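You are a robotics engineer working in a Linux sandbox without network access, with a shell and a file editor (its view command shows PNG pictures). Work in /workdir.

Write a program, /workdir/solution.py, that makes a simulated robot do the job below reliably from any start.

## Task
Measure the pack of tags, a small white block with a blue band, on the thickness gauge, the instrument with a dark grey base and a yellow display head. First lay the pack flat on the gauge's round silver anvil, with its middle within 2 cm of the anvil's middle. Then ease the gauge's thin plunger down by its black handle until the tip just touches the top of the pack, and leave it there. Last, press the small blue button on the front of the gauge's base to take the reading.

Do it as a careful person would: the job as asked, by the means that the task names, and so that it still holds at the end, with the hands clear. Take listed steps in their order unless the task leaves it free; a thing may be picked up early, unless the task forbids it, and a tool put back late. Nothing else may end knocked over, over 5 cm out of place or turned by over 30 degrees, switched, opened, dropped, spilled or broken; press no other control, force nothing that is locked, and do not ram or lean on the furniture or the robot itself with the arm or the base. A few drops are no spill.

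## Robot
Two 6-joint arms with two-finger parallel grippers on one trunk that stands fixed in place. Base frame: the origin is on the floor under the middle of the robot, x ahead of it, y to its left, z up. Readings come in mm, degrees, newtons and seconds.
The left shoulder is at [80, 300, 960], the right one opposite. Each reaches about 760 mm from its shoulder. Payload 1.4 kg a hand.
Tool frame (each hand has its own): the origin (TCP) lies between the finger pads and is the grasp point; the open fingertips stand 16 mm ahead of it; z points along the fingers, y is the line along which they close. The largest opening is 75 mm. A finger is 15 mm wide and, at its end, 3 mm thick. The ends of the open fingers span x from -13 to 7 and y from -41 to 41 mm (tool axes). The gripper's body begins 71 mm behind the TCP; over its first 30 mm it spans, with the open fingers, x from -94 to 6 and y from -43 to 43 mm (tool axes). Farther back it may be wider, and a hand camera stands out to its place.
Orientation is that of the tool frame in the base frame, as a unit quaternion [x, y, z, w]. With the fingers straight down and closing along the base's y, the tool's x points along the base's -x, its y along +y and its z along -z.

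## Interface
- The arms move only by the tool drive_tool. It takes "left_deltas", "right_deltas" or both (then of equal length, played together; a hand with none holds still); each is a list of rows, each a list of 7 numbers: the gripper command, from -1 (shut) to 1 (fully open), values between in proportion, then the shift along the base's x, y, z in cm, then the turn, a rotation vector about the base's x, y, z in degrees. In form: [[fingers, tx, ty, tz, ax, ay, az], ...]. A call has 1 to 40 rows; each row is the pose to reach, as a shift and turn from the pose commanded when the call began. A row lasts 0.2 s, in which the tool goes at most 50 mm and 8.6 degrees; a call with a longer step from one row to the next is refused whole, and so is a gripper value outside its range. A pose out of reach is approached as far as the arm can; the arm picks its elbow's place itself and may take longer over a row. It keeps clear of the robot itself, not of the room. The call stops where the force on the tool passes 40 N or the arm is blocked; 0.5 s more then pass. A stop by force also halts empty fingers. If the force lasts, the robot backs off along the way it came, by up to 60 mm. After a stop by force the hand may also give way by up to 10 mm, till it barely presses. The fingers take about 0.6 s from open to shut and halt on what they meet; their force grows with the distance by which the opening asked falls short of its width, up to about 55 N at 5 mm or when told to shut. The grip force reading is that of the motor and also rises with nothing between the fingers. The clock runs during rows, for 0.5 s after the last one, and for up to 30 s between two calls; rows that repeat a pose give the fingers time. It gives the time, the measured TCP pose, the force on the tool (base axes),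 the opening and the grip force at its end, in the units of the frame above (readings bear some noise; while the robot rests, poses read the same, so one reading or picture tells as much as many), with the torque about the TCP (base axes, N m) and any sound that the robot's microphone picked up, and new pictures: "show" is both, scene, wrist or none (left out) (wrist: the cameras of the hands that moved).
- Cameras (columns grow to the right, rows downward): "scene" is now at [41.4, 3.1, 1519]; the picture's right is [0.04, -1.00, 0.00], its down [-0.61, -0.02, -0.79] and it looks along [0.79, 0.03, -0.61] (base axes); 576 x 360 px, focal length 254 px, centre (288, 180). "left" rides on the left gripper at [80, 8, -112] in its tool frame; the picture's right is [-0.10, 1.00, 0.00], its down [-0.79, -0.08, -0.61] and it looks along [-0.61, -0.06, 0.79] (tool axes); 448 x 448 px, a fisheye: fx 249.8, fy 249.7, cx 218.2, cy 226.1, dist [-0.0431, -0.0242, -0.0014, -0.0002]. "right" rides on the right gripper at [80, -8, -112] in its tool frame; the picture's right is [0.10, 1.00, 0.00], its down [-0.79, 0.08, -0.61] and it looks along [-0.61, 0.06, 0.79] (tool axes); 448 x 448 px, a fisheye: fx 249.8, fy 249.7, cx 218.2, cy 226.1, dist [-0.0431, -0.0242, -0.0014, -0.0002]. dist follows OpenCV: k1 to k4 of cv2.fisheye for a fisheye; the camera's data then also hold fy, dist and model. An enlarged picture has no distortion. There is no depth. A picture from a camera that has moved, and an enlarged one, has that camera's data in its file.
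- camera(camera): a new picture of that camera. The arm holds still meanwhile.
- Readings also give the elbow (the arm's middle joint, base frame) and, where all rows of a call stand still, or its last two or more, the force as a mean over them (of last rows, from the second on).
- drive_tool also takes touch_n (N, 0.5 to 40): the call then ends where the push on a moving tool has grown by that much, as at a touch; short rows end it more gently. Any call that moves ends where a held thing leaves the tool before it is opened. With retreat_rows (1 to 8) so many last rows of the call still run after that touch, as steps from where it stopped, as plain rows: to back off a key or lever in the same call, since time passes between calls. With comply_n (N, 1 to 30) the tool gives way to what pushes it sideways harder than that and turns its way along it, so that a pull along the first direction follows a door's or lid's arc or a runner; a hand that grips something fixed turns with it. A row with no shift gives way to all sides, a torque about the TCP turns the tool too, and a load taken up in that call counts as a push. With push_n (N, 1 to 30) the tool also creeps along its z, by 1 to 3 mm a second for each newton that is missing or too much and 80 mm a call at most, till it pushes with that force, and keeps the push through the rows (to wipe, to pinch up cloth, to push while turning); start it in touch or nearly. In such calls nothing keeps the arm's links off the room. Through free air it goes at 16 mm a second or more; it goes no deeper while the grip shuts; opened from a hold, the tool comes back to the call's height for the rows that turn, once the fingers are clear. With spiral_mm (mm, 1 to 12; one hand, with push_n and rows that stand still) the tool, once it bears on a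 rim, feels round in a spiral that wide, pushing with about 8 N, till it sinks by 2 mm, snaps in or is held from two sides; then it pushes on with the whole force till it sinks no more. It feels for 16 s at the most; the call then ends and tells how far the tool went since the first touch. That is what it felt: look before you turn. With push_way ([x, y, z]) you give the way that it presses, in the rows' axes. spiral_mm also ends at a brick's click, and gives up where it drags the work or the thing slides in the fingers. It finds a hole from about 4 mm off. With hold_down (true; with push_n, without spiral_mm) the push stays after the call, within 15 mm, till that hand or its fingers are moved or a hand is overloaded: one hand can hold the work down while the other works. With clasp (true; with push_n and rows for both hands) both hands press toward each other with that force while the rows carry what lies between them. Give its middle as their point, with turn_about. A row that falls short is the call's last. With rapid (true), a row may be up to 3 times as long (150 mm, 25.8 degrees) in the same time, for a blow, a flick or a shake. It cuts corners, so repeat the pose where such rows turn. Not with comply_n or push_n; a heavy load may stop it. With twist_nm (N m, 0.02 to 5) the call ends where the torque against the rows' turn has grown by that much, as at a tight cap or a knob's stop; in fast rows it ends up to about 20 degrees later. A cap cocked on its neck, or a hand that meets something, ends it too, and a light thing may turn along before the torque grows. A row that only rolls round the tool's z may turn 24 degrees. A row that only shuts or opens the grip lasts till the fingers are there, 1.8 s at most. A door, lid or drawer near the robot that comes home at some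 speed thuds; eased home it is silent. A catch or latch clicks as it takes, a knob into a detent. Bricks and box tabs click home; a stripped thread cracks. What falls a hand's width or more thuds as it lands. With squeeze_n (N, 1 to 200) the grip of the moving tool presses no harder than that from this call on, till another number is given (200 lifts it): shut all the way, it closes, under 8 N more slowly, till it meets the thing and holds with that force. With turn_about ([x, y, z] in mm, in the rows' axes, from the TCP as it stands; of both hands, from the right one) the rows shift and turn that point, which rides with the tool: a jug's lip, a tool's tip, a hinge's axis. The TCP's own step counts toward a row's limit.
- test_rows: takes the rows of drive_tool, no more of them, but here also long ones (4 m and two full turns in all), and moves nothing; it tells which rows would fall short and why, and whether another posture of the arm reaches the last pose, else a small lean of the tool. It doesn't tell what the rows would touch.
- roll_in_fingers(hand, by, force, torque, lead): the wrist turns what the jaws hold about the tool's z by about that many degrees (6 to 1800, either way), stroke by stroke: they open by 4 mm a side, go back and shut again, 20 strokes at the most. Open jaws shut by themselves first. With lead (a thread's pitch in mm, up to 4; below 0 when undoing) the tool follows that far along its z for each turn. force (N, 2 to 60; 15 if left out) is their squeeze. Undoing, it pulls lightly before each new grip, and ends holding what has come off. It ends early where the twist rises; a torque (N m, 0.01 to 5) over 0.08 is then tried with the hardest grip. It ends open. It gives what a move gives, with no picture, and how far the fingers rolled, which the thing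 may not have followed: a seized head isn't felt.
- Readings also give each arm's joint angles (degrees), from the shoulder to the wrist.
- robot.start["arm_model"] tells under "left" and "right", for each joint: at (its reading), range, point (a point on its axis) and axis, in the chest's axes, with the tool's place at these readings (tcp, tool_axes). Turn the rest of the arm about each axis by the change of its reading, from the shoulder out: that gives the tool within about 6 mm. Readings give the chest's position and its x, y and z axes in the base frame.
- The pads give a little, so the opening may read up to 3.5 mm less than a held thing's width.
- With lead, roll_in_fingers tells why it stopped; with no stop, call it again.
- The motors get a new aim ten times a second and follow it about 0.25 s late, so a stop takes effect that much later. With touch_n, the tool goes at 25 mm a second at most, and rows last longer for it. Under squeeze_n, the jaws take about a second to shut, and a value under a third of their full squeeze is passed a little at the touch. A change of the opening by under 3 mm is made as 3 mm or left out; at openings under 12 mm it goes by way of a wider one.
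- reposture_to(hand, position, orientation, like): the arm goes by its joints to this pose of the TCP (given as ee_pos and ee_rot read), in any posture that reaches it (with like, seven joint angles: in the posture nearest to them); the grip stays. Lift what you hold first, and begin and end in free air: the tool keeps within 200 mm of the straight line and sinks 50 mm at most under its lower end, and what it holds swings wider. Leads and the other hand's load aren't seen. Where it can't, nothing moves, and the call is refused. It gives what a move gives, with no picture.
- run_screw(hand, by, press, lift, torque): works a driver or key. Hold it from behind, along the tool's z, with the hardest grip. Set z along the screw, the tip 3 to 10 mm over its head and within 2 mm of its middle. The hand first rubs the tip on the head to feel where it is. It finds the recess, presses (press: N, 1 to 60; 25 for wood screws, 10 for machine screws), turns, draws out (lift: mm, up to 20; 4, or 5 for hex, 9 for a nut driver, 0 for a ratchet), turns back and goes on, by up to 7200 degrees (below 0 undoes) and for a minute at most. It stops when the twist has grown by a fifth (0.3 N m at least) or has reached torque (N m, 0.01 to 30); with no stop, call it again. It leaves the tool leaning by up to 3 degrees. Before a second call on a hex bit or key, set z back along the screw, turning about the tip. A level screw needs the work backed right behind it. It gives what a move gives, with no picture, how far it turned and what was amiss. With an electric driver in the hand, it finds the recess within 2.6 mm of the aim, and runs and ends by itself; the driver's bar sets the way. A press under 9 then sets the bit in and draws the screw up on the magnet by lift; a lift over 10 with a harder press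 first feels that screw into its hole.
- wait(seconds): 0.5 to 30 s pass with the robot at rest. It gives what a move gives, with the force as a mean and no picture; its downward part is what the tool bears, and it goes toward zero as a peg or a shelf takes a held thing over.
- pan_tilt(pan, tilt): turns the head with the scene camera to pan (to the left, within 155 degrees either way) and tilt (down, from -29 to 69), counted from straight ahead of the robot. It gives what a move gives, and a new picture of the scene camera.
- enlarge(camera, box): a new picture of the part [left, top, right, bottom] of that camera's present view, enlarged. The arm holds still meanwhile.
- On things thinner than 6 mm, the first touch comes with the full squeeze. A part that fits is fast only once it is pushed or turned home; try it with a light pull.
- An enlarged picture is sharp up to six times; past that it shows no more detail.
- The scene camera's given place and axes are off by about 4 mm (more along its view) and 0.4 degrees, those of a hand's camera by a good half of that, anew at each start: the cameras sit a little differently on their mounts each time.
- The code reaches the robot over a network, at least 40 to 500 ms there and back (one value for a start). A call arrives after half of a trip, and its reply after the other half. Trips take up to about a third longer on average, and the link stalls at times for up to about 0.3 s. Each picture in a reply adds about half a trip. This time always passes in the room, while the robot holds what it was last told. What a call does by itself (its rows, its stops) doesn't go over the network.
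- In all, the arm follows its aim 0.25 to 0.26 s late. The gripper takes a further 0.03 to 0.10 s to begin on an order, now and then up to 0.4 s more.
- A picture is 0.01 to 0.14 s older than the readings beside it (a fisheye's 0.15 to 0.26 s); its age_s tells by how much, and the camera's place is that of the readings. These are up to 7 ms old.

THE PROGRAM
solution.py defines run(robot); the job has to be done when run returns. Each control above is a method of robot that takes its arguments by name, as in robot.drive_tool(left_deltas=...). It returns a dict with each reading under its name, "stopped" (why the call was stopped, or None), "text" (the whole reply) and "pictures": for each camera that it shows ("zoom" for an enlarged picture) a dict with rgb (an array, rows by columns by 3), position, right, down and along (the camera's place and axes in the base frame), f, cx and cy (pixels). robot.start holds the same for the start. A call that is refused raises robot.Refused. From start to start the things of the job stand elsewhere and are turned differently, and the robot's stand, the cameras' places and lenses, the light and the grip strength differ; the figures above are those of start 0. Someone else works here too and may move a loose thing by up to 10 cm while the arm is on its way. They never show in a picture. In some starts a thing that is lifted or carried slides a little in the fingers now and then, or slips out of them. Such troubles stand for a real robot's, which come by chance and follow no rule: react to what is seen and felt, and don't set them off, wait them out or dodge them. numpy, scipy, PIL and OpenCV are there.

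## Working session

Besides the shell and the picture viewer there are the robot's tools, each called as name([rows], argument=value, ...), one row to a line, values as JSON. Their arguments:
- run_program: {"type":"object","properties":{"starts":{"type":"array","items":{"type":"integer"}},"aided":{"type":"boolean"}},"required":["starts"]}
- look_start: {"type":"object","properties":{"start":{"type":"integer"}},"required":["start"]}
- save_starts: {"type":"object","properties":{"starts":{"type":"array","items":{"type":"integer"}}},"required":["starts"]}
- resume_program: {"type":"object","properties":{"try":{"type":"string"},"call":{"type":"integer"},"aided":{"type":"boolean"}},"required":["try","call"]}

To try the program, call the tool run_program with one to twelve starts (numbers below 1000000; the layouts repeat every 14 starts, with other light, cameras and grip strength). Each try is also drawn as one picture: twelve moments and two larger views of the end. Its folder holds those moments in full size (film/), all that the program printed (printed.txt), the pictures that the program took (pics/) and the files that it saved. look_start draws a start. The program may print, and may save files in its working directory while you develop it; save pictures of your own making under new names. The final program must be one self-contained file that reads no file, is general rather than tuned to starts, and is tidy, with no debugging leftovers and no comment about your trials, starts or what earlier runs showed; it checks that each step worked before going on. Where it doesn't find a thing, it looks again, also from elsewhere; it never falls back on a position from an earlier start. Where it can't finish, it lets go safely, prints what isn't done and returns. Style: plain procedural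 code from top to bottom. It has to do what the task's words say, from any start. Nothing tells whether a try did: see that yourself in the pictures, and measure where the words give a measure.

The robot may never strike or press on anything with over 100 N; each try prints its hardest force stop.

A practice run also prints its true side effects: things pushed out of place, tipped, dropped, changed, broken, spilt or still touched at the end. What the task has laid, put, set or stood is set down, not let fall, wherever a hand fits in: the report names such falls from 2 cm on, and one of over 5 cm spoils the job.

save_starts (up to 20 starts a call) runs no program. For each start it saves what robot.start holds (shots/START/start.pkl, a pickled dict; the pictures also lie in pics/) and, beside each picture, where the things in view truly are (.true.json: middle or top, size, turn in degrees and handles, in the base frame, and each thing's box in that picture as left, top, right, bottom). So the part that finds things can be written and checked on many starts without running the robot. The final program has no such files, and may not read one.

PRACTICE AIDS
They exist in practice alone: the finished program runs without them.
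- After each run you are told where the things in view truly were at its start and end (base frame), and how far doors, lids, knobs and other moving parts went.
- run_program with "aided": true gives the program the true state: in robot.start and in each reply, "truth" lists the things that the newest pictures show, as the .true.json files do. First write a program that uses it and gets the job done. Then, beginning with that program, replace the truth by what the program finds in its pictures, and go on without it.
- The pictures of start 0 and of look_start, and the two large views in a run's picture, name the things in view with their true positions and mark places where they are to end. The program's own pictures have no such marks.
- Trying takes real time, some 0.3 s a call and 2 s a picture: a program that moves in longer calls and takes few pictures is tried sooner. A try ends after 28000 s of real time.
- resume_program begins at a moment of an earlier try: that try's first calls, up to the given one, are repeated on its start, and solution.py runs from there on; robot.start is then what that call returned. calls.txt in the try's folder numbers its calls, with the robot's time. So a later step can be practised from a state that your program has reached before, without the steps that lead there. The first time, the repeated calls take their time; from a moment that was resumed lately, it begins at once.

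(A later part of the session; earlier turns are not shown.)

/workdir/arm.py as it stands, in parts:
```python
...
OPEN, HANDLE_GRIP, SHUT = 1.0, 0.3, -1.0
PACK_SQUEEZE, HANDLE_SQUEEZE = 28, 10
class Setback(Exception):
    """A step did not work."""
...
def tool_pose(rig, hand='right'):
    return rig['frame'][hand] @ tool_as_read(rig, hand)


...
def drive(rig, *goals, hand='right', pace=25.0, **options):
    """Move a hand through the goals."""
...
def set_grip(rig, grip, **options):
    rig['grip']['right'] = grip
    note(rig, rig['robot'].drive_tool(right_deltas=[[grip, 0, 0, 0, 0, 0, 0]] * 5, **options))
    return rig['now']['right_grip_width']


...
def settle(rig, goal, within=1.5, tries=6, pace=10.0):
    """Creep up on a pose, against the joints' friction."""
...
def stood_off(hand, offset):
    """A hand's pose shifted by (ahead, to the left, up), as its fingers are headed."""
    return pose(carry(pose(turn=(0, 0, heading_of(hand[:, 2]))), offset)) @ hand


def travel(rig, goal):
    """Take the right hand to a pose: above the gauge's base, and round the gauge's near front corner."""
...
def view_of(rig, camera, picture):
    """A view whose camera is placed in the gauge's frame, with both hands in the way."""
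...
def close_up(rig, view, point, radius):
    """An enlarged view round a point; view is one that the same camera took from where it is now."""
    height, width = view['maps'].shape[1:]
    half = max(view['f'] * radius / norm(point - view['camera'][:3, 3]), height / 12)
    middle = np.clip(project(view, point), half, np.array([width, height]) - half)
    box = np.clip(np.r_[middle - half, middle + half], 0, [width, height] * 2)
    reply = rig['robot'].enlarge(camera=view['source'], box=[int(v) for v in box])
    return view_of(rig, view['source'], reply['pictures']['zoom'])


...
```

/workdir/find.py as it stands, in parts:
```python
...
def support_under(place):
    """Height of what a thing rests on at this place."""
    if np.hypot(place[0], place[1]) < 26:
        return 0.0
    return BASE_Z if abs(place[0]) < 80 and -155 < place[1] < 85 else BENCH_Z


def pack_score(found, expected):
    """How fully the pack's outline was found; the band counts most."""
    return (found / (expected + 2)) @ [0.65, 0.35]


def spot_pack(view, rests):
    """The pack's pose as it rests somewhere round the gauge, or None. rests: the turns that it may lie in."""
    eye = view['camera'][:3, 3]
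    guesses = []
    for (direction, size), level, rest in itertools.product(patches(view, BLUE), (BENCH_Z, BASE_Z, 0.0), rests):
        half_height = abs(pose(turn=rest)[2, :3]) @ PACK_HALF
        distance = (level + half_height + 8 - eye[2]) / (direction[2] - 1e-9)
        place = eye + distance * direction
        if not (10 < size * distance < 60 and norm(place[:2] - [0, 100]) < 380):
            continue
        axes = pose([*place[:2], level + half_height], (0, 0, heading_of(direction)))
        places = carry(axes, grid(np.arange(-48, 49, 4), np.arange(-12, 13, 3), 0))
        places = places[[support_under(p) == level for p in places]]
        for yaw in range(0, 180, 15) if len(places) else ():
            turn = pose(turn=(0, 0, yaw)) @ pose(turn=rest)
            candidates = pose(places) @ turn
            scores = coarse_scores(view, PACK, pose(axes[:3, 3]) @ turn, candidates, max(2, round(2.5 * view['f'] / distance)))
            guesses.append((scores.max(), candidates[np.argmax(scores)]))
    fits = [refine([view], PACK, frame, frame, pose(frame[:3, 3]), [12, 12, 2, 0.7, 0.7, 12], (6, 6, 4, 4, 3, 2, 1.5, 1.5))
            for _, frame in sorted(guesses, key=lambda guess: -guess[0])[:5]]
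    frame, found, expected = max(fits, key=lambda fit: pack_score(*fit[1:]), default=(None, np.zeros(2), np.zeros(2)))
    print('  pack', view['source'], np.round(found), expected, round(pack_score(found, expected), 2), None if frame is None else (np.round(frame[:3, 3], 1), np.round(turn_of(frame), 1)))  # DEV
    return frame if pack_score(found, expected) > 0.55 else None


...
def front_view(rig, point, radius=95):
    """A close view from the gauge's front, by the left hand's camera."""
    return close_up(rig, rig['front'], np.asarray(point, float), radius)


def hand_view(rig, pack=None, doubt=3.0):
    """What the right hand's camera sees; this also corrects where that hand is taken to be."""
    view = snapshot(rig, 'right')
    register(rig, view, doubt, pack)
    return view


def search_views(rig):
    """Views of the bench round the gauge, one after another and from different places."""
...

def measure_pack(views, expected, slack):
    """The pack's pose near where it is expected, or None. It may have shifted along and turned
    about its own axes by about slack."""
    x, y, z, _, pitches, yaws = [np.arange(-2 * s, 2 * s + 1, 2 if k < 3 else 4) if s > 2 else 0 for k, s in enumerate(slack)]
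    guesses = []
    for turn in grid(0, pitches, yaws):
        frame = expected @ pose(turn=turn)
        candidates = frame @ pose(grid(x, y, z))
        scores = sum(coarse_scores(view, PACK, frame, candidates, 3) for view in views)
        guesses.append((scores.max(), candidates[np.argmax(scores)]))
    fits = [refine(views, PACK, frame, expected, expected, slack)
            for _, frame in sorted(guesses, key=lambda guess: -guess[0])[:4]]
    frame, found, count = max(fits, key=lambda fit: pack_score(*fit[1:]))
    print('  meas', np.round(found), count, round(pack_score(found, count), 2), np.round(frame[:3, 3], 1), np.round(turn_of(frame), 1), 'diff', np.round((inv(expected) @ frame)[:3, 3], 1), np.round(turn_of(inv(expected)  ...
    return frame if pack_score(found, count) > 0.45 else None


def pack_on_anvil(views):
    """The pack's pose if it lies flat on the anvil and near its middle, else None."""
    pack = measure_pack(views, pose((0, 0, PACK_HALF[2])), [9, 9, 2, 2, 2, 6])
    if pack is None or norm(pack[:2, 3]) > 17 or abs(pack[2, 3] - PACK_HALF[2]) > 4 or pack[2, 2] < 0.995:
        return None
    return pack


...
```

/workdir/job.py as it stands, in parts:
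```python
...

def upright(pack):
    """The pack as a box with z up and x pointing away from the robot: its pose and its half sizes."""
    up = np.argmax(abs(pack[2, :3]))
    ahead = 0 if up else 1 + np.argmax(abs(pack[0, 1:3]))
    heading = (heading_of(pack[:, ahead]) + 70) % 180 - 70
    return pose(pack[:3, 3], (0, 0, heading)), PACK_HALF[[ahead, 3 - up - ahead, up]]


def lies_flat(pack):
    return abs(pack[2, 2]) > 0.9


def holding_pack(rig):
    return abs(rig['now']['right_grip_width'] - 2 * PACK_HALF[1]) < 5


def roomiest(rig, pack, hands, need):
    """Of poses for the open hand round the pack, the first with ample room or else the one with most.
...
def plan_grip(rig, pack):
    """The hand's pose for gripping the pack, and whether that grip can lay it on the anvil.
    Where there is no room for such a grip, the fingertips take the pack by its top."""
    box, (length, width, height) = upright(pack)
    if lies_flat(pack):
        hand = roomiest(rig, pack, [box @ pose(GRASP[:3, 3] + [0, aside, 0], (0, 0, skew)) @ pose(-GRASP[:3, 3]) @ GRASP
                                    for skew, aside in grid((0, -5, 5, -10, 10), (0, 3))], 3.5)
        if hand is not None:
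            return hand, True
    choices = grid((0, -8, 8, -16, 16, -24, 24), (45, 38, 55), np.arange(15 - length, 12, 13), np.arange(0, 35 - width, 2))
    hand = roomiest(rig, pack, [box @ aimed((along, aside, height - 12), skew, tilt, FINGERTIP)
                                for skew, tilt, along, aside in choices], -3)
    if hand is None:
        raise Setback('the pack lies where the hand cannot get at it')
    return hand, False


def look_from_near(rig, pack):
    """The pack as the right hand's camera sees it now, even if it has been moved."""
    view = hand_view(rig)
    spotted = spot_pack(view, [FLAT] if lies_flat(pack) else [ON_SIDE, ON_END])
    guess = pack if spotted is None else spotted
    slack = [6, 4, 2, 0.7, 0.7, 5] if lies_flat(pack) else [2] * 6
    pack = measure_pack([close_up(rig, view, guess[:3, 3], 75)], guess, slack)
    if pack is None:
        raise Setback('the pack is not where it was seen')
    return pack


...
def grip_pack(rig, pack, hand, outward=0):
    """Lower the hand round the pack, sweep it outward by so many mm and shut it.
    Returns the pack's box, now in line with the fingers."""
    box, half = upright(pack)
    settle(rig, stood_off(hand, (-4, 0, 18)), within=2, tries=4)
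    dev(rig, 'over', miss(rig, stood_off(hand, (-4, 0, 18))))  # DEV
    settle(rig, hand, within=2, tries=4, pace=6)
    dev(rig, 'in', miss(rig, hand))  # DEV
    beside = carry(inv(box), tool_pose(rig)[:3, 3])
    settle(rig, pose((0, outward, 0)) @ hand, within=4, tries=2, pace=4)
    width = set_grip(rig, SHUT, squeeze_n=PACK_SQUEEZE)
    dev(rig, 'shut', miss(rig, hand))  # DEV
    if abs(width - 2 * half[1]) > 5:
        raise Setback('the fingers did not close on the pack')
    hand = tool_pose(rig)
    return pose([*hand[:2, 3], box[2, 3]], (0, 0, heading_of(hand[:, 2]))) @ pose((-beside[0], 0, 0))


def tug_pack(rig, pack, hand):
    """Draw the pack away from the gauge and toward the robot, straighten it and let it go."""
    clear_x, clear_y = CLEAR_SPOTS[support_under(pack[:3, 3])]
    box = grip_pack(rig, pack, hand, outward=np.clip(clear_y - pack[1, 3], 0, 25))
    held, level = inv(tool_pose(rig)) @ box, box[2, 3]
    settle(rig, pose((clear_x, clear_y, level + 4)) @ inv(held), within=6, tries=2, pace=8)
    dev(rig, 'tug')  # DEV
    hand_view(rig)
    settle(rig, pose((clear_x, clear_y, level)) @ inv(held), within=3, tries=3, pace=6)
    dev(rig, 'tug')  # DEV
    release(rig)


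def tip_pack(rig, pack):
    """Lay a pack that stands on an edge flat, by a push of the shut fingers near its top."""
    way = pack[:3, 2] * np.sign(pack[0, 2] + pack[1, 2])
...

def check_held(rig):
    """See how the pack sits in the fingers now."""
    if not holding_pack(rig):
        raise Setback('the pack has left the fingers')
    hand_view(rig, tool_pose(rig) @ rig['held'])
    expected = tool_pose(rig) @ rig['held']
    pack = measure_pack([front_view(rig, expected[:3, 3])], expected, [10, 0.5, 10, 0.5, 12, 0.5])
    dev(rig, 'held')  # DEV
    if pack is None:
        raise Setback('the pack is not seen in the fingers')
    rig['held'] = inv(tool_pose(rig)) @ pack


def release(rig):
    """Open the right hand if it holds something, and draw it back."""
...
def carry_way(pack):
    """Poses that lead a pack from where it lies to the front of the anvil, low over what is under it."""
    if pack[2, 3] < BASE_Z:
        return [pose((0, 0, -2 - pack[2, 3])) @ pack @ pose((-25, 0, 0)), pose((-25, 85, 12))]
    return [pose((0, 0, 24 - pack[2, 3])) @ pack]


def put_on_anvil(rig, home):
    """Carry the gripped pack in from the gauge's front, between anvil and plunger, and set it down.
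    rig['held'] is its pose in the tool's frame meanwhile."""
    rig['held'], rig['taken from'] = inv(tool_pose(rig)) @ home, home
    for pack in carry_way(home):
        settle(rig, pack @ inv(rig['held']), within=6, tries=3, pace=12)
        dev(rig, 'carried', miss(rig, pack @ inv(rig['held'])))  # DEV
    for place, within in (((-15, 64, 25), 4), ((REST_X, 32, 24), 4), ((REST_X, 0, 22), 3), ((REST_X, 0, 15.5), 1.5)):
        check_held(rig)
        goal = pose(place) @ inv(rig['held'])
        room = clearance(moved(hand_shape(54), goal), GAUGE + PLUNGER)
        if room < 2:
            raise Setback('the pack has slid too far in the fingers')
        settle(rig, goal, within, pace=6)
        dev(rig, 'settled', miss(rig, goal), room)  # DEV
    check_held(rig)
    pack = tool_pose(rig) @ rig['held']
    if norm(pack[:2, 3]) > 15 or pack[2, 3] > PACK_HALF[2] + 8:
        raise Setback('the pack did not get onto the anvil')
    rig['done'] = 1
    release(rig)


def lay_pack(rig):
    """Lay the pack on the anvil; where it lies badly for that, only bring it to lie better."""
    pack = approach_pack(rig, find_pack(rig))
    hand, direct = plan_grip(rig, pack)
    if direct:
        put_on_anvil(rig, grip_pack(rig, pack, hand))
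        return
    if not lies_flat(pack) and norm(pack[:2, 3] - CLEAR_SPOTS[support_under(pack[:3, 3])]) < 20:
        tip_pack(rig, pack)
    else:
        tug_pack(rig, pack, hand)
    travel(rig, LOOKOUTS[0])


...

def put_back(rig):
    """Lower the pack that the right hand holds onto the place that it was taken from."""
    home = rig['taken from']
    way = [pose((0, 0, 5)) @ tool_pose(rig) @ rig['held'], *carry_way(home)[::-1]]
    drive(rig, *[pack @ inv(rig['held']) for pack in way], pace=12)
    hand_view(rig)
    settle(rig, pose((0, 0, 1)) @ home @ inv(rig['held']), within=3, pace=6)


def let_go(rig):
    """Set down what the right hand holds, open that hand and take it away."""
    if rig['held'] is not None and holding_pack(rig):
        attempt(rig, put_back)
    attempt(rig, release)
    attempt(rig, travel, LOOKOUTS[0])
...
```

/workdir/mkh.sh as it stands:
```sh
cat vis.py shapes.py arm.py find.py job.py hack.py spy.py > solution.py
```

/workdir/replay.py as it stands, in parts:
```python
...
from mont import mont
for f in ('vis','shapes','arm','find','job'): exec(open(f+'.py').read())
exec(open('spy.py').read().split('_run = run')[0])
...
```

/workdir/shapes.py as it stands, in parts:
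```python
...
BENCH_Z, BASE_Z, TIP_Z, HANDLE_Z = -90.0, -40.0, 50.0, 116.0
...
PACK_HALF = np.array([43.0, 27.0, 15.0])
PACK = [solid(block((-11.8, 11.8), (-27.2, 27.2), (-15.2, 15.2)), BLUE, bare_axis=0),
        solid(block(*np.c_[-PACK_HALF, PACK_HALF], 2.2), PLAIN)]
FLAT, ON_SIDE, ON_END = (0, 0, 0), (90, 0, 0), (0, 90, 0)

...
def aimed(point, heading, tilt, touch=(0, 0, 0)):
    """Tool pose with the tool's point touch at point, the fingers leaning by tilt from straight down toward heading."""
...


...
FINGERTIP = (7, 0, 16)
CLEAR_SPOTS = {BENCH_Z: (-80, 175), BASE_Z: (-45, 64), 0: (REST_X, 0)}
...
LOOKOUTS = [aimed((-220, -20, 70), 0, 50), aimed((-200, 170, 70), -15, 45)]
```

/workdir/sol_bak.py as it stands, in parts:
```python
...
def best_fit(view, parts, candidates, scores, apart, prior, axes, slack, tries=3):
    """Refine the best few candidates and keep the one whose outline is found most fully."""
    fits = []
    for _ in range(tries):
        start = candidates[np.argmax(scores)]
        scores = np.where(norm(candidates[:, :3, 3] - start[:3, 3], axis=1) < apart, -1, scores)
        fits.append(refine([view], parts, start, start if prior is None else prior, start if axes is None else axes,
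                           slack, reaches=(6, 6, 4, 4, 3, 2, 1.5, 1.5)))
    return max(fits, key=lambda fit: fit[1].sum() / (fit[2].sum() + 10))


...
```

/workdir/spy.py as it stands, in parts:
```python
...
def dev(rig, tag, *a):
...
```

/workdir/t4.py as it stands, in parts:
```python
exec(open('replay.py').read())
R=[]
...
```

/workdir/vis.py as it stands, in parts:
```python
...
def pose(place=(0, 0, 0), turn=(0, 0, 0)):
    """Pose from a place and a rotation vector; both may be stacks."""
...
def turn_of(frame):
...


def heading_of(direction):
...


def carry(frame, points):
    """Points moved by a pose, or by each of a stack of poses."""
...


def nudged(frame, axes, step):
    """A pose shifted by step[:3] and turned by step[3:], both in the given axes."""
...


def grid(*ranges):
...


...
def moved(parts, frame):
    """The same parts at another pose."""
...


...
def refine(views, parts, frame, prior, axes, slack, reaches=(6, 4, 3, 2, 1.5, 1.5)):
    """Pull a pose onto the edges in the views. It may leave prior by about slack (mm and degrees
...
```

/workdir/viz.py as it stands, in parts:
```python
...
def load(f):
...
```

```bash
cd /workdir && mkdir -p v1 && cp vis.py shapes.py arm.py find.py job.py v1/ && python3 - <<'E'
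import re
def sub(f,a,b):
    s=open(f).read(); assert s.count(a)==1,(f,a,s.count(a)); open(f,'w').write(s.replace(a,b))
def fn(f,name,new):
    s=open(f).read(); m=re.search(r'^def '+name+r'\(.*?(?=\n\n\n|\Z)',s,re.S|re.M); assert m,name
    open(f,'w').write(s[:m.start()]+new.strip('\n')+s[m.end():])
sub('shapes.py',"FLAT, ON_SIDE, ON_END = (0, 0, 0), (90, 0, 0), (0, 90, 0)",
"""# The turns in which it may come to rest: flat, on an edge, or leaning on something.
FLAT = [(0, 0, 0)]
ANY_WAY = FLAT + [(roll, 0, 0) for roll in (90, 55, -55)] + [(0, pitch, 0) for pitch in (90, 60, -60, 35, -35)]""")
sub('arm.py','''    """An enlarged view round a point; view is one that the same camera took from where it is now."""
''','''    """An enlarged view round a point; view is one that the same camera took from where it is now."""
    view = view.get('whole', view)
''')
sub('arm.py',"    return view_of(rig, view['source'], reply['pictures']['zoom'])","    return dict(view_of(rig, view['source'], reply['pictures']['zoom']), whole=view)")
sub('find.py','''def pack_score(''','''def lies_flat(pack):
    return abs(pack[2, 2]) > 0.95


def pack_score(''')
sub('job.py','''def lies_flat(pack):
    return abs(pack[2, 2]) > 0.9


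''','')
sub('find.py','''    fits = [refine([view], PACK, frame, frame, pose(frame[:3, 3]), [12, 12, 2, 0.7, 0.7, 12], (6, 6, 4, 4, 3, 2, 1.5, 1.5))
            for _, frame in sorted(guesses, key=lambda guess: -guess[0])[:5]]
''','''    fits = []
    for _, frame in sorted(guesses, key=lambda guess: -guess[0])[:4 + len(rests)]:
        tilt = 0.7 if lies_flat(frame) else 10
        fits.append(refine([view], PACK, frame, frame, pose(frame[:3, 3]), [12, 12, 2, tilt, tilt, 12], (6, 6, 4, 4, 3, 2, 1.5, 1.5)))
''')
fn('find.py','find_pack','''
def confirm_pack(rig, view, guess):
    """The pack's pose from an enlarged look at where it is thought to be, or None."""
    if guess is None:
        return None
    slack = [6, 4, 2, 0.7, 0.7, 5] if lies_flat(guess) else [4, 4, 4, 2, 2, 2]
    return measure_pack([close_up(rig, view, guess[:3, 3], 75)], [guess], slack)


def find_pack(rig):
    for lookout in LOOKOUTS:
        travel(rig, lookout)
        for view in search_views(rig):
            pack = confirm_pack(rig, view, spot_pack(view, ANY_WAY))
            if pack is not None:
                return pack
    raise Setback('the pack was not found')
''')
sub('find.py','''def measure_pack(views, expected, slack):
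    """The pack's pose near where it is expected, or None. It may have shifted along and turned''','''def measure_pack(views, likely, slack):
    """The pack's pose near one of the likely poses, or None. It may have shifted along and turned''')
sub('find.py',"    for turn in grid(0, pitches, yaws):","    for expected, turn in itertools.product(likely, grid(0, pitches, yaws)):")
sub('find.py','''        guesses.append((scores.max(), candidates[np.argmax(scores)]))
    fits = [refine(views, PACK, frame, expected, expected, slack)
            for _, frame in sorted''','''        guesses.append((scores.max(), candidates[np.argmax(scores)], expected))
    expected = likely[0]  # DEV
    fits = [refine(views, PACK, frame, expected, expected, slack)
            for _, frame, expected in sorted''')
sub('find.py',"measure_pack(views, pose((0, 0, PACK_HALF[2])), [9","measure_pack(views, [pose((0, 0, PACK_HALF[2]))], [9")

fn('job.py','upright','''
def upright(pack):
    """A box round the pack with z up and x pointing away from the robot: its pose and its half sizes."""
    ahead = 0 if abs(pack[2, 0]) < 0.95 else 1 + np.argmax(abs(pack[0, 1:3]))
    box = pose(pack[:3, 3], (0, 0, (heading_of(pack[:, ahead]) + 70) % 180 - 70))
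    return box, abs((inv(box) @ pack)[:3, :3]) @ PACK_HALF
''')
sub('job.py','''    choices = grid((0, -8, 8, -16, 16, -24, 24), (45, 38, 55), np.arange(15 - length, 12, 13), np.arange(0, 35 - width, 2))
    hand = roomiest(rig, pack, [box @ aimed((along, aside, height - 12), skew, tilt, FINGERTIP)
                                for skew, tilt, along, aside in choices], -3)
''','''    choices = grid(np.arange(3, height, 12), (0, -8, 8, -16, 16, -24, 24), (45, 38, 55),
                   np.arange(15 - length, 12, 13), np.arange(0, max(35 - width, 1), 2))
    hand = roomiest(rig, pack, [box @ aimed((along, aside, level), skew, tilt, FINGERTIP)
                                for level, skew, tilt, along, aside in choices], -3)
''')
sub('job.py',"the fingertips take the pack by its top.","the fingertips take the pack wherever they fit.")
fn('job.py','look_from_near','''
def look_from_near(rig, pack):
    """The pack as the right hand's camera sees it now, even if it has been moved."""
    view = hand_view(rig)
    for guess in (spot_pack(view, FLAT) if lies_flat(pack) else None, pack):
        seen = confirm_pack(rig, view, guess)
        if seen is not None:
            return seen
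    raise Setback('the pack is not where it was seen')
''')
sub('job.py',"    if abs(width - 2 * half[1]) > 5:\n","    if width < 20:\n")
sub('job.py',"    box, half = upright(pack)\n    settle(rig, stood_off(hand, (-4","    box = upright(pack)[0]\n    settle(rig, stood_off(hand, (-4")
fn('job.py','tug_pack','''
def tug_pack(rig, pack, hand):
    """Draw the pack away from the gauge and toward the robot, straighten it and let it go.
    One that does not lie flat is taken down to the bench."""
    support = support_under(pack[:3, 3])
    box = grip_pack(rig, pack, hand, outward=np.clip(CLEAR_SPOTS[support][1] - pack[1, 3], 0, 25))
    held = inv(tool_pose(rig)) @ box
    level = support if lies_flat(pack) else BENCH_Z
    settle(rig, pose((*CLEAR_SPOTS[level], box[2, 3] + 4)) @ inv(held), within=6, tries=2, pace=8)
    dev(rig, 'tug')  # DEV
    hand_view(rig)
    settle(rig, pose((*CLEAR_SPOTS[level], box[2, 3] + level - support)) @ inv(held), within=3, tries=3, pace=6)
    dev(rig, 'tug')  # DEV
    release(rig)
''')
fn('job.py','check_held','''
def check_held(rig):
    """See how the pack sits in the fingers now; it may have slid, or swung down between them."""
    if not holding_pack(rig):
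        raise Setback('the pack has left the fingers')
    hand_view(rig, tool_pose(rig) @ rig['held'])
    likely = tool_pose(rig) @ pose(turn=grid(0, (0, 40, 80), 0)) @ rig['held']
    pack = measure_pack([front_view(rig, likely[0, :3, 3])], likely, [10, 0.5, 10, 0.5, 12, 0.5])
    dev(rig, 'held')  # DEV
    if pack is None:
        raise Setback('the pack is not seen in the fingers')
    rig['held'] = inv(tool_pose(rig)) @ pack
''')
sub('job.py',"pose((-25, 85, 12))]","pose((-25, 130, 14))]")
sub('job.py','''    rig['held'], rig['taken from'] = inv(tool_pose(rig)) @ home, home
''','''    if not holding_pack(rig):
        raise Setback('the fingers did not close on the sides of the pack')
    rig['held'], rig['taken from'] = inv(tool_pose(rig)) @ home, (home, tool_pose(rig))
''')
sub('job.py',"        if room < 2:\n","        if room < 2 or goal[2, 2] > -0.2:\n")
sub('job.py',"norm(pack[:2, 3] - CLEAR_SPOTS[support_under(pack[:3, 3])]) < 20","norm(pack[:2, 3] - CLEAR_SPOTS[BENCH_Z]) < 30")
fn('job.py','put_back','''
def put_back(rig):
    """Lower the pack that the right hand holds onto the place that it was taken from.
    If it has swung down in the fingers, its far edge touches first and it is tipped flat about that."""
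    home, hand = rig['taken from']
    drive(rig, pose((0, 0, 5)) @ tool_pose(rig), *[pack @ inv(home) @ hand for pack in carry_way(home)[::-1]], pace=12)
    hand_view(rig)
    swing = max(turn_of(inv(home) @ hand @ rig['held'])[1], 0)
    edge = home @ pose(PACK_HALF * [1, 0, -1])
    for share in (1, 0.7, 0.35, 0):
        place = carry(nudged(home, edge, (0, 0, 1, 0, share * swing, 0)), inv(rig['held'])[:3, 3])
        settle(rig, pose(place, turn_of(hand)), within=3, tries=3, pace=6)
        dev(rig, 'put back', share * swing)  # DEV
''')
E
cat > t10.py <<'E'
# spot_pack with ANY_WAY on the first scene zoom of logged runs and on the zooms after the drops
import sys,os
os.chdir('/workdir')
import pickle,glob,time,io,contextlib
src=open('replay.py').read().replace("exec(open(f+'.py').read())","exec(open('v1/'+f+'.py').read())")
old={}; exec(src,old)
new={}
for f in ('vis','shapes','arm','find','job'): exec(open(f+'.py').read(),new)
import numpy as np
d=sys.argv[1]; n=int(sys.argv[2])
fn=old['spot_pack']; seen=[]
def sp(view,rests):
    if view['source']=='scene' and len(rests)==1:
        t=time.time(); o=io.StringIO()
        with contextlib.redirect_stdout(o): new['spot_pack'](view,new['ANY_WAY'])
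        seen.append((round(time.time()-t,1),o.getvalue().strip()))
        if len(seen)>=n: raise KeyboardInterrupt
    return fn(view,rests)
old['spot_pack']=sp
with contextlib.redirect_stdout(io.StringIO()):
    try: old['replay'](d)
    except KeyboardInterrupt: pass
for s in seen: print(d,*s)
E
nproc; (for d in 016_start10 016_start11 016_start9 016_start3; do echo $d 2; done; for d in runs/017_start* runs/015*; do echo ${d#runs/} 1; done) | OMP_NUM_THREADS=1 xargs -P 4 -L1 python3 t10.py 2>&1 | sed 's/array//g' | cut -c1-170
```

```text
2
016_start3 13.5 pack scene [31. 33.] [37. 47.] 0.76 (([-95.1, 144.1, -75.3]), ([ -0.1,   0.4, 179.4]))
016_start11 7.7 pack scene [29. 37.] [37. 46.] 0.75 (([-79. , 158.8, -75.1]), ([-0.1, -0.1, -0. ]))
016_start11 9.1 pack scene [37. 47.] [37. 49.] 0.94 (([-34.5,  49.3,  -8.5]), ([-49.2,  -6. ,  11.5]))
016_start9 6.5 pack scene [29. 34.] [37. 44.] 0.75 (([-86.3, 170.7, -75.1]), ([-0.1, -0. ,  0.1]))
016_start9 9.6 pack scene [32. 48.] [36. 48.] 0.88 (([-24.2,  63.1, -24.2]), ([ 0.2, -0.2, -0.1]))
016_start10 7.7 pack scene [29. 37.] [36. 44.] 0.78 (([-52. , 152.7, -75.2]), ([-0.2, -0.1, -0.1]))
016_start10 13.2 pack scene [34. 44.] [34. 45.] 0.94 (([ -9.3,  67.3, -12.5]), ([90.5,  9.8,  8.8]))
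017_start100 5.2 pack scene [28. 34.] [28. 45.] 0.86 (([-61., 158., -75.]), ([ 0. , -0.1,  0.3]))
017_start101 12.2 pack scene [30. 31.] [37. 46.] 0.73 (([-95.5, 144.2, -75.3]), ([-0.2, -0. , -0.2]))
017_start103 7.5 pack scene [31. 38.] [31. 49.] 0.87 (([-117.5,  191.1,  -75.1]), ([-0. , -0. ,  0.1]))
017_start102 18.6 pack scene [32. 37.] [32. 50.] 0.86 (([-131.3,  204.8,  -74.9]), ([ 0. , -0.1,  0.1]))
017_start104 2.6 pack scene [29. 32.] [37. 46.] 0.72 (([-60.1, 218.7, -75.2]), ([ 0.2, -0. ,  0.8]))
017_start106 5.8 pack scene [29. 39.] [29. 46.] 0.89 (([-73. , 209.2, -75.1]), ([0. , 0. , 0.3]))
017_start105 13.1 pack scene [29. 34.] [29. 45.] 0.86 (([-40.6, 172.3, -75.1]), ([0. , 0. , 0.2]))
017_start107 7.3 pack scene [29. 37.] [37. 44.] 0.77 (([-86.2, 170.9, -75.1]), ([-0. ,  0. ,  0.2]))
015_start11 5.2 pack scene [29. 35.] [37. 46.] 0.74 (([-79. , 158.8, -75.1]), ([-0.1, -0.1, -0.1]))
015_start7 5.3 pack scene [29. 39.] [29. 44.] 0.91 (([-40.1, 172.4, -75.1]), ([0., 0., 0.]))
```

```bash
cd /workdir && python3 - <<'E'
import glob,json
for k in range(14):
    T=json.load(open(sorted(glob.glob(f'shots/{k}/pics/*scene*.true.json'))[0]))
    T=T if isinstance(T,list) else T.get('things') or list(T.values())[0]
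    p=[t for t in T if 'pack' in t['name']][0]; a=[t for t in T if 'anvil' in t['name']][0]
    print(k,p['centre'],a['top'])
E
```

```text
0 [550.0, -43.0, 875.0] [670.0, -225.0, 950.0]
1 [597.0, -28.0, 875.0] [620.0, -175.0, 950.0]
2 [610.0, -18.0, 875.0] [670.0, -175.0, 950.0]
3 [526.0, -131.0, 875.0] [620.0, -275.0, 950.0]
4 [490.0, -21.0, 875.0] [620.0, -225.0, 950.0]
5 [504.0, -35.0, 875.0] [620.0, -225.0, 950.0]
6 [561.0, 42.0, 875.0] [620.0, -175.0, 950.0]
7 [580.0, -4.0, 875.0] [620.0, -175.0, 950.0]
8 [548.0, -17.0, 875.0] [620.0, -225.0, 950.0]
9 [535.0, -55.0, 875.0] [620.0, -225.0, 950.0]
10 [569.0, -73.0, 875.0] [620.0, -225.0, 950.0]
11 [542.0, -67.0, 875.0] [620.0, -225.0, 950.0]
12 [584.0, -10.0, 875.0] [620.0, -175.0, 950.0]
13 [564.0, -55.0, 875.0] [620.0, -275.0, 950.0]
```

```bash
cd /workdir && cat > hack.py <<'E'

# pack x at the start -> (place, weak squeeze first, let go)
TESTS = {550: ((-25, 130, 14), 1, 0), 597: ((-15, 64, 25), 1, 0), 542: ((-6, 25, 24), 1, 1), 610: ((-6, 33, 24), 0, 1),
         526: ((-8, 40, 24), 0, 1), 569: ((-8, 42, 24), 1, 1), 490: ((-20, 100, 18), 0, 1), 504: ((-20, 92, 18), 1, 1),
         561: ((-6, 28, 24), 0, 1), 580: ((-10, 48, 24), 0, 1), 548: ((-25, 130, 14), 2, 1), 535: ((-25, 130, 14), 2, 0),
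         584: ((-20, 88, 18), 0, 1), 564: ((-6, 32, 24), 1, 0)}
_check, _n = check_held, [0]
def check_held(rig):
    _n[0] += 1
    if _n[0] == 1:
        x = [t for t in rig['robot'].start['truth'] if 'pack' in t['name']][0]['centre'][0]
        at, weak, drop = TESTS[round(x)]
        _check(rig)
        for p in ([(-15, 64, 25)] if at[1] < 60 else []) + [at]: settle(rig, pose(p) @ inv(rig['held']), within=4, tries=3, pace=8); hand_view(rig)
        for sq in (3, 1, 1)[:weak + 1] if weak else ():
            set_grip(rig, SHUT, squeeze_n=sq); hand_view(rig); dev(rig, 'weak', sq)
        if drop:
            set_grip(rig, 0.6); front_view(rig, at); dev(rig, 'HACK')
            rig['grip']['right'] = SHUT; rig['held'] = None
            raise Setback('hack')
        set_grip(rig, SHUT, squeeze_n=PACK_SQUEEZE); front_view(rig, at); dev(rig, 'HACK')
    _check(rig)
E
sh mkh.sh && python3 -c "import solution"
```

```text
(no output)
```

run_program(starts=[0,1,11,2,3,10,9], aided=true)

```text
start 0: the program ran to its end; ended at 353 s after 219 calls; force stops 1, the hardest at 40 N; side effects: none; picture: runs/018_start0/film.png
truly, at the start (base frame, mm): blank tag pack middle [550.0, -43.0, 875.0], turned -180.0 degrees; thickness gauge anvil top [670.0, -225.0, 950.0], turned 90.0 degrees; thickness gauge plunger middle [670.0, -216.0, 1066.0], slid to 0.1 (shut 0.0, open 50.0); thickness gauge read button middle [630.0, -133.0, 891.0], slid to -0.0 (shut 0.0, open 3.0); tool unit top drawer middle [750.0, 89.0, 728.0], slid to 0.0 (shut 0.0, open 408.0)
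truly, at the end (base frame, mm): blank tag pack middle [662.0, -228.0, 965.0], turned 0.0 degrees; thickness gauge anvil top [670.0, -225.0, 950.0], turned 90.0 degrees; thickness gauge plunger middle [670.0, -216.0, 1046.0], slid to 20.0 (shut 0.0, open 50.0); thickness gauge read button middle [630.0, -133.0, 891.0], slid to -0.0 (shut 0.0, open 3.0); tool unit top drawer middle [750.0, 89.0, 728.0], slid to 0.0 (shut 0.0, open 408.0); wafer tweezers middle [912.0, -34.0, 864.0], turned 110.0 degrees; spray bottle middle [863.0, -430.0, 995.0], turned 180.0 degrees
truly, parts that move: thickness gauge plunger slides from 0 (shut) to 50 (open) mm: 0.1 at the start, 0 to 20 on the way, 20 at the end; thickness gauge read button slides from 0 (shut) to 3 (open) mm: -0 at the start, -0 to 3 on the way, -0 at the end; tool unit top drawer slides from 0 (shut) to 408 (open) mm: 0 at the start, 0 to 0 on the way, 0 at the end; tool unit third drawer slides from 0 (shut) to 408 (open) mm: 0 at the start, 0 to 0 on the way, 0 at the end; second spray bottle trigger turns from 0 (shut) to 20 (open) degrees: -0 at the start, -0 to -0 on the way, -0 at the end
Setback: the pack has slid too far in the fingers
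 Setback: the right hand was stopped: stopped in row 12 (right hand): the force on the tool passed its limit at 40 N (the readings are from after the stop); the commanded pose is now the measured one

start 1: the program ran to its end; ended at 263 s after 173 calls; force stops 1, the hardest at 231 N; side effects: none; picture: runs/018_start1/film.png
truly, at the start (base frame, mm): blank tag pack middle [597.0, -28.0, 875.0], turned -180.0 degrees; thickness gauge anvil top [620.0, -175.0, 950.0], turned 90.0 degrees; thickness gauge plunger middle [620.0, -166.0, 1066.0], slid to 0.1 (shut 0.0, open 50.0); thickness gauge read button middle [580.0, -83.0, 891.0], slid to -0.0 (shut 0.0, open 3.0); chip tray middle [770.0, -280.0, 864.0], turned 175.0 degrees; tool unit top drawer middle [700.0, 139.0, 728.0], slid to 0.0 (shut 0.0, open 408.0); spray bottle middle [771.0, -350.0, 995.0], turned 180.0 degrees; wafer carrier middle [790.0, -90.0, 867.0], turned 170.0 degrees
truly, at the end (base frame, mm): blank tag pack middle [613.0, -175.0, 965.0], turned 180.0 degrees; thickness gauge anvil top [620.0, -175.0, 950.0], turned 90.0 degrees; thickness gauge plunger middle [620.0, -166.0, 1046.0], slid to 20.0 (shut 0.0, open 50.0); thickness gauge read button middle [580.0, -83.0, 891.0], slid to -0.0 (shut 0.0, open 3.0); tool unit top drawer middle [700.0, 139.0, 728.0], slid to 0.0 (shut 0.0, open 408.0); wafer tweezers middle [820.0, 46.0, 864.0], turned 110.0 degrees; spray bottle middle [771.0, -350.0, 995.0], turned 180.0 degrees; chip tray middle [770.0, -280.0, 864.0], turned 175.0 degrees; wafer carrier middle [790.0, -90.0, 867.0], turned 170.0 degrees; second spray bottle trigger middle [807.0, -350.0, 1085.0], turned to -0.0 degrees (shut 0.0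, open 20.0)
truly, parts that move: thickness gauge plunger slides from 0 (shut) to 50 (open) mm: 0.1 at the start, 0.1 to 20 on the way, 20 at the end; thickness gauge read button slides from 0 (shut) to 3 (open) mm: -0 at the start, -0 to 1.9 on the way, -0 at the end; tool unit top drawer slides from 0 (shut) to 408 (open) mm: 0 at the start, 0 to 0 on the way, 0 at the end; second spray bottle trigger turns from 0 (shut) to 20 (open) degrees: -0 at the start, -0 to -0 on the way, -0 at the end; tool unit third drawer slides from 0 (shut) to 408 (open) mm: 0 at the start, 0 to 0 on the way, 0 at the end
Setback: the pack is not where it was seen
 Setback: the pack has slid too far in the fingers
 Setback: the right hand was stopped: stopped in row 6 (right hand): the force on the tool passed its limit at 231 N (the readings are from after the stop); the commanded pose is now the measured one

start 11: the program ran to its end; ended at 529 s after 340 calls; force stops 0; side effects: none; picture: runs/018_start11/film.png
truly, at the start (base frame, mm): blank tag pack middle [542.0, -67.0, 875.0], turned -180.0 degrees; thickness gauge anvil top [620.0, -225.0, 950.0], turned 90.0 degrees; thickness gauge plunger middle [620.0, -216.0, 1066.0], slid to 0.1 (shut 0.0, open 50.0); thickness gauge read button middle [580.0, -133.0, 891.0], slid to -0.0 (shut 0.0, open 3.0); tool unit top drawer middle [700.0, 89.0, 728.0], slid to 0.0 (shut 0.0, open 408.0); chip tray middle [808.0, -360.0, 864.0], turned 175.0 degrees; spray bottle middle [808.0, -430.0, 995.0], turned 180.0 degrees; wafer carrier middle [828.0, -170.0, 867.0], turned 170.0 degrees
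truly, at the end (base frame, mm): blank tag pack middle [542.0, -55.0, 887.0], turned -180.0 degrees; thickness gauge anvil top [620.0, -225.0, 950.0], turned 90.0 degrees; thickness gauge plunger middle [620.0, -216.0, 1066.0], slid to 0.1 (shut 0.0, open 50.0); thickness gauge read button middle [580.0, -133.0, 891.0], slid to -0.0 (shut 0.0, open 3.0); tool unit top drawer middle [700.0, 89.0, 728.0], slid to 0.0 (shut 0.0, open 408.0); spray bottle middle [808.0, -430.0, 995.0], turned 180.0 degrees; chip tray middle [808.0, -360.0, 864.0], turned 175.0 degrees; wafer tweezers middle [858.0, -34.0, 864.0], turned 110.0 degrees; wafer carrier middle [828.0, -170.0, 867.0], turned 170.0 degrees
truly, parts that move: thickness gauge plunger slides from 0 (shut) to 50 (open) mm: 0.1 at the start, 0.1 to 0.1 on the way, 0.1 at the end; thickness gauge read button slides from 0 (shut) to 3 (open) mm: -0 at the start, -0 to -0 on the way, -0 at the end; tool unit top drawer slides from 0 (shut) to 408 (open) mm: 0 at the start, 0 to 0 on the way, 0 at the end; tool unit third drawer slides from 0 (shut) to 408 (open) mm: 0 at the start, 0 to 0 on the way, 0 at the end; second spray bottle trigger turns from 0 (shut) to 20 (open) degrees: -0 at the start, -0 to -0 on the way, -0 at the end
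Setback: hack
 Not done: laying the pack on the anvil; easing the plunger down; pressing the button

start 2: the program ran to its end; ended at 422 s after 306 calls; force stops 0; side effects: none; picture: runs/018_start2/film.png
truly, at the start (base frame, mm): blank tag pack middle [610.0, -18.0, 875.0], turned -180.0 degrees; thickness gauge anvil top [670.0, -175.0, 950.0], turned 90.0 degrees; thickness gauge plunger middle [670.0, -166.0, 1066.0], slid to 0.1 (shut 0.0, open 50.0); thickness gauge read button middle [630.0, -83.0, 891.0], slid to -0.0 (shut 0.0, open 3.0); tool unit top drawer middle [750.0, 139.0, 728.0], slid to 0.0 (shut 0.0, open 408.0)
truly, at the end (base frame, mm): blank tag pack middle [590.0, -2.0, 887.0], turned -179.0 degrees; thickness gauge anvil top [670.0, -175.0, 950.0], turned 90.0 degrees; thickness gauge plunger middle [670.0, -166.0, 1066.0], slid to 0.1 (shut 0.0, open 50.0); thickness gauge read button middle [630.0, -83.0, 891.0], slid to -0.0 (shut 0.0, open 3.0); tool unit top drawer middle [750.0, 139.0, 728.0], slid to 0.0 (shut 0.0, open 408.0); wafer tweezers middle [915.0, 16.0, 864.0], turned 110.0 degrees; spray bottle middle [865.0, -380.0, 995.0], turned 180.0 degrees
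truly, parts that move: thickness gauge plunger slides from 0 (shut) to 50 (open) mm: 0.1 at the start, 0.1 to 0.1 on the way, 0.1 at the end; thickness gauge read button slides from 0 (shut) to 3 (open) mm: -0 at the start, -0 to -0 on the way, -0 at the end; tool unit top drawer slides from 0 (shut) to 408 (open) mm: 0 at the start, 0 to 0 on the way, 0 at the end; tool unit third drawer slides from 0 (shut) to 408 (open) mm: 0 at the start, 0 to 0 on the way, 0 at the end; second spray bottle trigger turns from 0 (shut) to 20 (open) degrees: -0 at the start, -0 to -0 on the way, -0 at the end
Setback: hack
 Setback: the pack is not where it was seen
 Setback: the pack is not where it was seen
 Not done: laying the pack on the anvil; easing the plunger down; pressing the button

start 3: the program ran to its end; ended at 677 s after 336 calls; force stops 0; side effects: none; picture: runs/018_start3/film.png
truly, at the start (base frame, mm): blank tag pack middle [526.0, -131.0, 875.0], turned -180.0 degrees; thickness gauge anvil top [620.0, -275.0, 950.0], turned 90.0 degrees; thickness gauge plunger middle [620.0, -266.0, 1066.0], slid to 0.1 (shut 0.0, open 50.0); thickness gauge read button middle [580.0, -183.0, 891.0], slid to -0.0 (shut 0.0, open 3.0); wafer carrier middle [790.0, -277.0, 867.0], turned 170.0 degrees; chip tray middle [770.0, -467.0, 864.0], turned 175.0 degrees; tool unit top drawer middle [700.0, 39.0, 728.0], slid to 0.0 (shut 0.0, open 408.0); spray bottle middle [771.0, -537.0, 995.0], turned 180.0 degrees
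truly, at the end (base frame, mm): blank tag pack middle [547.0, -69.0, 887.0], turned 170.0 degrees; thickness gauge anvil top [620.0, -275.0, 950.0], turned 90.0 degrees; thickness gauge plunger middle [620.0, -266.0, 1066.0], slid to 0.1 (shut 0.0, open 50.0); thickness gauge read button middle [580.0, -183.0, 891.0], slid to -0.0 (shut 0.0, open 3.0); tool unit top drawer middle [700.0, 39.0, 728.0], slid to 0.0 (shut 0.0, open 408.0); wafer carrier middle [790.0, -277.0, 867.0], turned 170.0 degrees; wafer tweezers middle [820.0, -141.0, 864.0], turned 110.0 degrees; chip tray middle [770.0, -467.0, 864.0], turned 175.0 degrees; spray bottle middle [771.0, -537.0, 995.0], turned 180.0 degrees
truly, parts that move: thickness gauge plunger slides from 0 (shut) to 50 (open) mm: 0.1 at the start, 0.1 to 0.1 on the way, 0.1 at the end; thickness gauge read button slides from 0 (shut) to 3 (open) mm: -0 at the start, -0 to -0 on the way, -0 at the end; tool unit top drawer slides from 0 (shut) to 408 (open) mm: 0 at the start, 0 to 0 on the way, 0 at the end; tool unit third drawer slides from 0 (shut) to 408 (open) mm: 0 at the start, 0 to 0 on the way, 0 at the end; second spray bottle trigger turns from 0 (shut) to 20 (open) degrees: -0 at the start, -0 to -0 on the way, -0 at the end
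Setback: the pack is not where it was seen
 Setback: hack
 Not done: laying the pack on the anvil; easing the plunger down; pressing the button

start 10: the program ran to its end; ended at 272 s after 152 calls; force stops 0; side effects: none; picture: runs/018_start10/film.png
truly, at the start (base frame, mm): blank tag pack middle [569.0, -73.0, 875.0], turned -180.0 degrees; thickness gauge anvil top [620.0, -225.0, 950.0], turned 90.0 degrees; thickness gauge plunger middle [620.0, -216.0, 1066.0], slid to 0.1 (shut 0.0, open 50.0); thickness gauge read button middle [580.0, -133.0, 891.0], slid to -0.0 (shut 0.0, open 3.0); wafer carrier middle [790.0, -224.0, 867.0], turned 170.0 degrees; tool unit top drawer middle [700.0, 89.0, 728.0], slid to 0.0 (shut 0.0, open 408.0); spray bottle middle [771.0, -484.0, 995.0], turned 180.0 degrees
truly, at the end (base frame, mm): blank tag pack middle [612.0, -228.0, 965.0], turned 179.0 degrees; thickness gauge anvil top [620.0, -225.0, 950.0], turned 90.0 degrees; thickness gauge plunger middle [620.0, -216.0, 1046.0], slid to 20.0 (shut 0.0, open 50.0); thickness gauge read button middle [580.0, -133.0, 891.0], slid to -0.0 (shut 0.0, open 3.0); tool unit top drawer middle [700.0, 89.0, 728.0], slid to 0.0 (shut 0.0, open 408.0); wafer carrier middle [790.0, -224.0, 867.0], turned 170.0 degrees; chip tray middle [770.0, -414.0, 864.0], turned 175.0 degrees; spray bottle middle [771.0, -484.0, 995.0], turned 180.0 degrees; wafer tweezers middle [820.0, -88.0, 864.0], turned 110.0 degrees
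truly, parts that move: thickness gauge plunger slides from 0 (shut) to 50 (open) mm: 0.1 at the start, 0 to 20 on the way, 20 at the end; thickness gauge read button slides from 0 (shut) to 3 (open) mm: -0 at the start, -0 to 3 on the way, -0 at the end; tool unit top drawer slides from 0 (shut) to 408 (open) mm: 0 at the start, 0 to 0 on the way, 0 at the end; tool unit third drawer slides from 0 (shut) to 408 (open) mm: 0 at the start, 0 to 0 on the way, 0 at the end; second spray bottle trigger turns from 0 (shut) to 20 (open) degrees: -0 at the start, -0 to -0 on the way, -0 at the end
Setback: hack

start 9: the program ran to its end; ended at 272 s after 184 calls; force stops 1, the hardest at 40 N; side effects: none; picture: runs/018_start9/film.png
truly, at the start (base frame, mm): blank tag pack middle [535.0, -55.0, 875.0], turned -180.0 degrees; thickness gauge anvil top [620.0, -225.0, 950.0], turned 90.0 degrees; thickness gauge plunger middle [620.0, -216.0, 1066.0], slid to 0.1 (shut 0.0, open 50.0); thickness gauge read button middle [580.0, -133.0, 891.0], slid to -0.0 (shut 0.0, open 3.0); tool unit top drawer middle [700.0, 89.0, 728.0], slid to 0.0 (shut 0.0, open 408.0); wafer carrier middle [790.0, -217.0, 867.0], turned 170.0 degrees; spray bottle middle [771.0, -477.0, 995.0], turned 180.0 degrees
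truly, at the end (base frame, mm): blank tag pack middle [612.0, -227.0, 965.0], turned -1.0 degrees; thickness gauge anvil top [620.0, -225.0, 950.0], turned 90.0 degrees; thickness gauge plunger middle [620.0, -216.0, 1046.0], slid to 20.0 (shut 0.0, open 50.0); thickness gauge read button middle [580.0, -133.0, 891.0], slid to -0.0 (shut 0.0, open 3.0); tool unit top drawer middle [700.0, 89.0, 728.0], slid to 0.0 (shut 0.0, open 408.0); wafer carrier middle [790.0, -217.0, 867.0], turned 170.0 degrees; chip tray middle [770.0, -407.0, 864.0], turned 175.0 degrees; wafer tweezers middle [820.0, -81.0, 864.0], turned 110.0 degrees; spray bottle middle [771.0, -477.0, 995.0], turned 180.0 degrees
truly, parts that move: thickness gauge plunger slides from 0 (shut) to 50 (open) mm: 0.1 at the start, 0.1 to 20 on the way, 20 at the end; thickness gauge read button slides from 0 (shut) to 3 (open) mm: -0 at the start, -0 to 2.3 on the way, -0 at the end; tool unit top drawer slides from 0 (shut) to 408 (open) mm: 0 at the start, 0 to 0 on the way, 0 at the end; tool unit third drawer slides from 0 (shut) to 408 (open) mm: 0 at the start, 0 to 0 on the way, 0 at the end; second spray bottle trigger turns from 0 (shut) to 20 (open) degrees: -0 at the start, -0 to -0 on the way, -0 at the end
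Setback: the pack has slid too far in the fingers
 Setback: the right hand was stopped: stopped in row 8 (right hand): the force on the tool passed its limit at 40 N (the readings are from after the stop); the commanded pose is now the measured one
```

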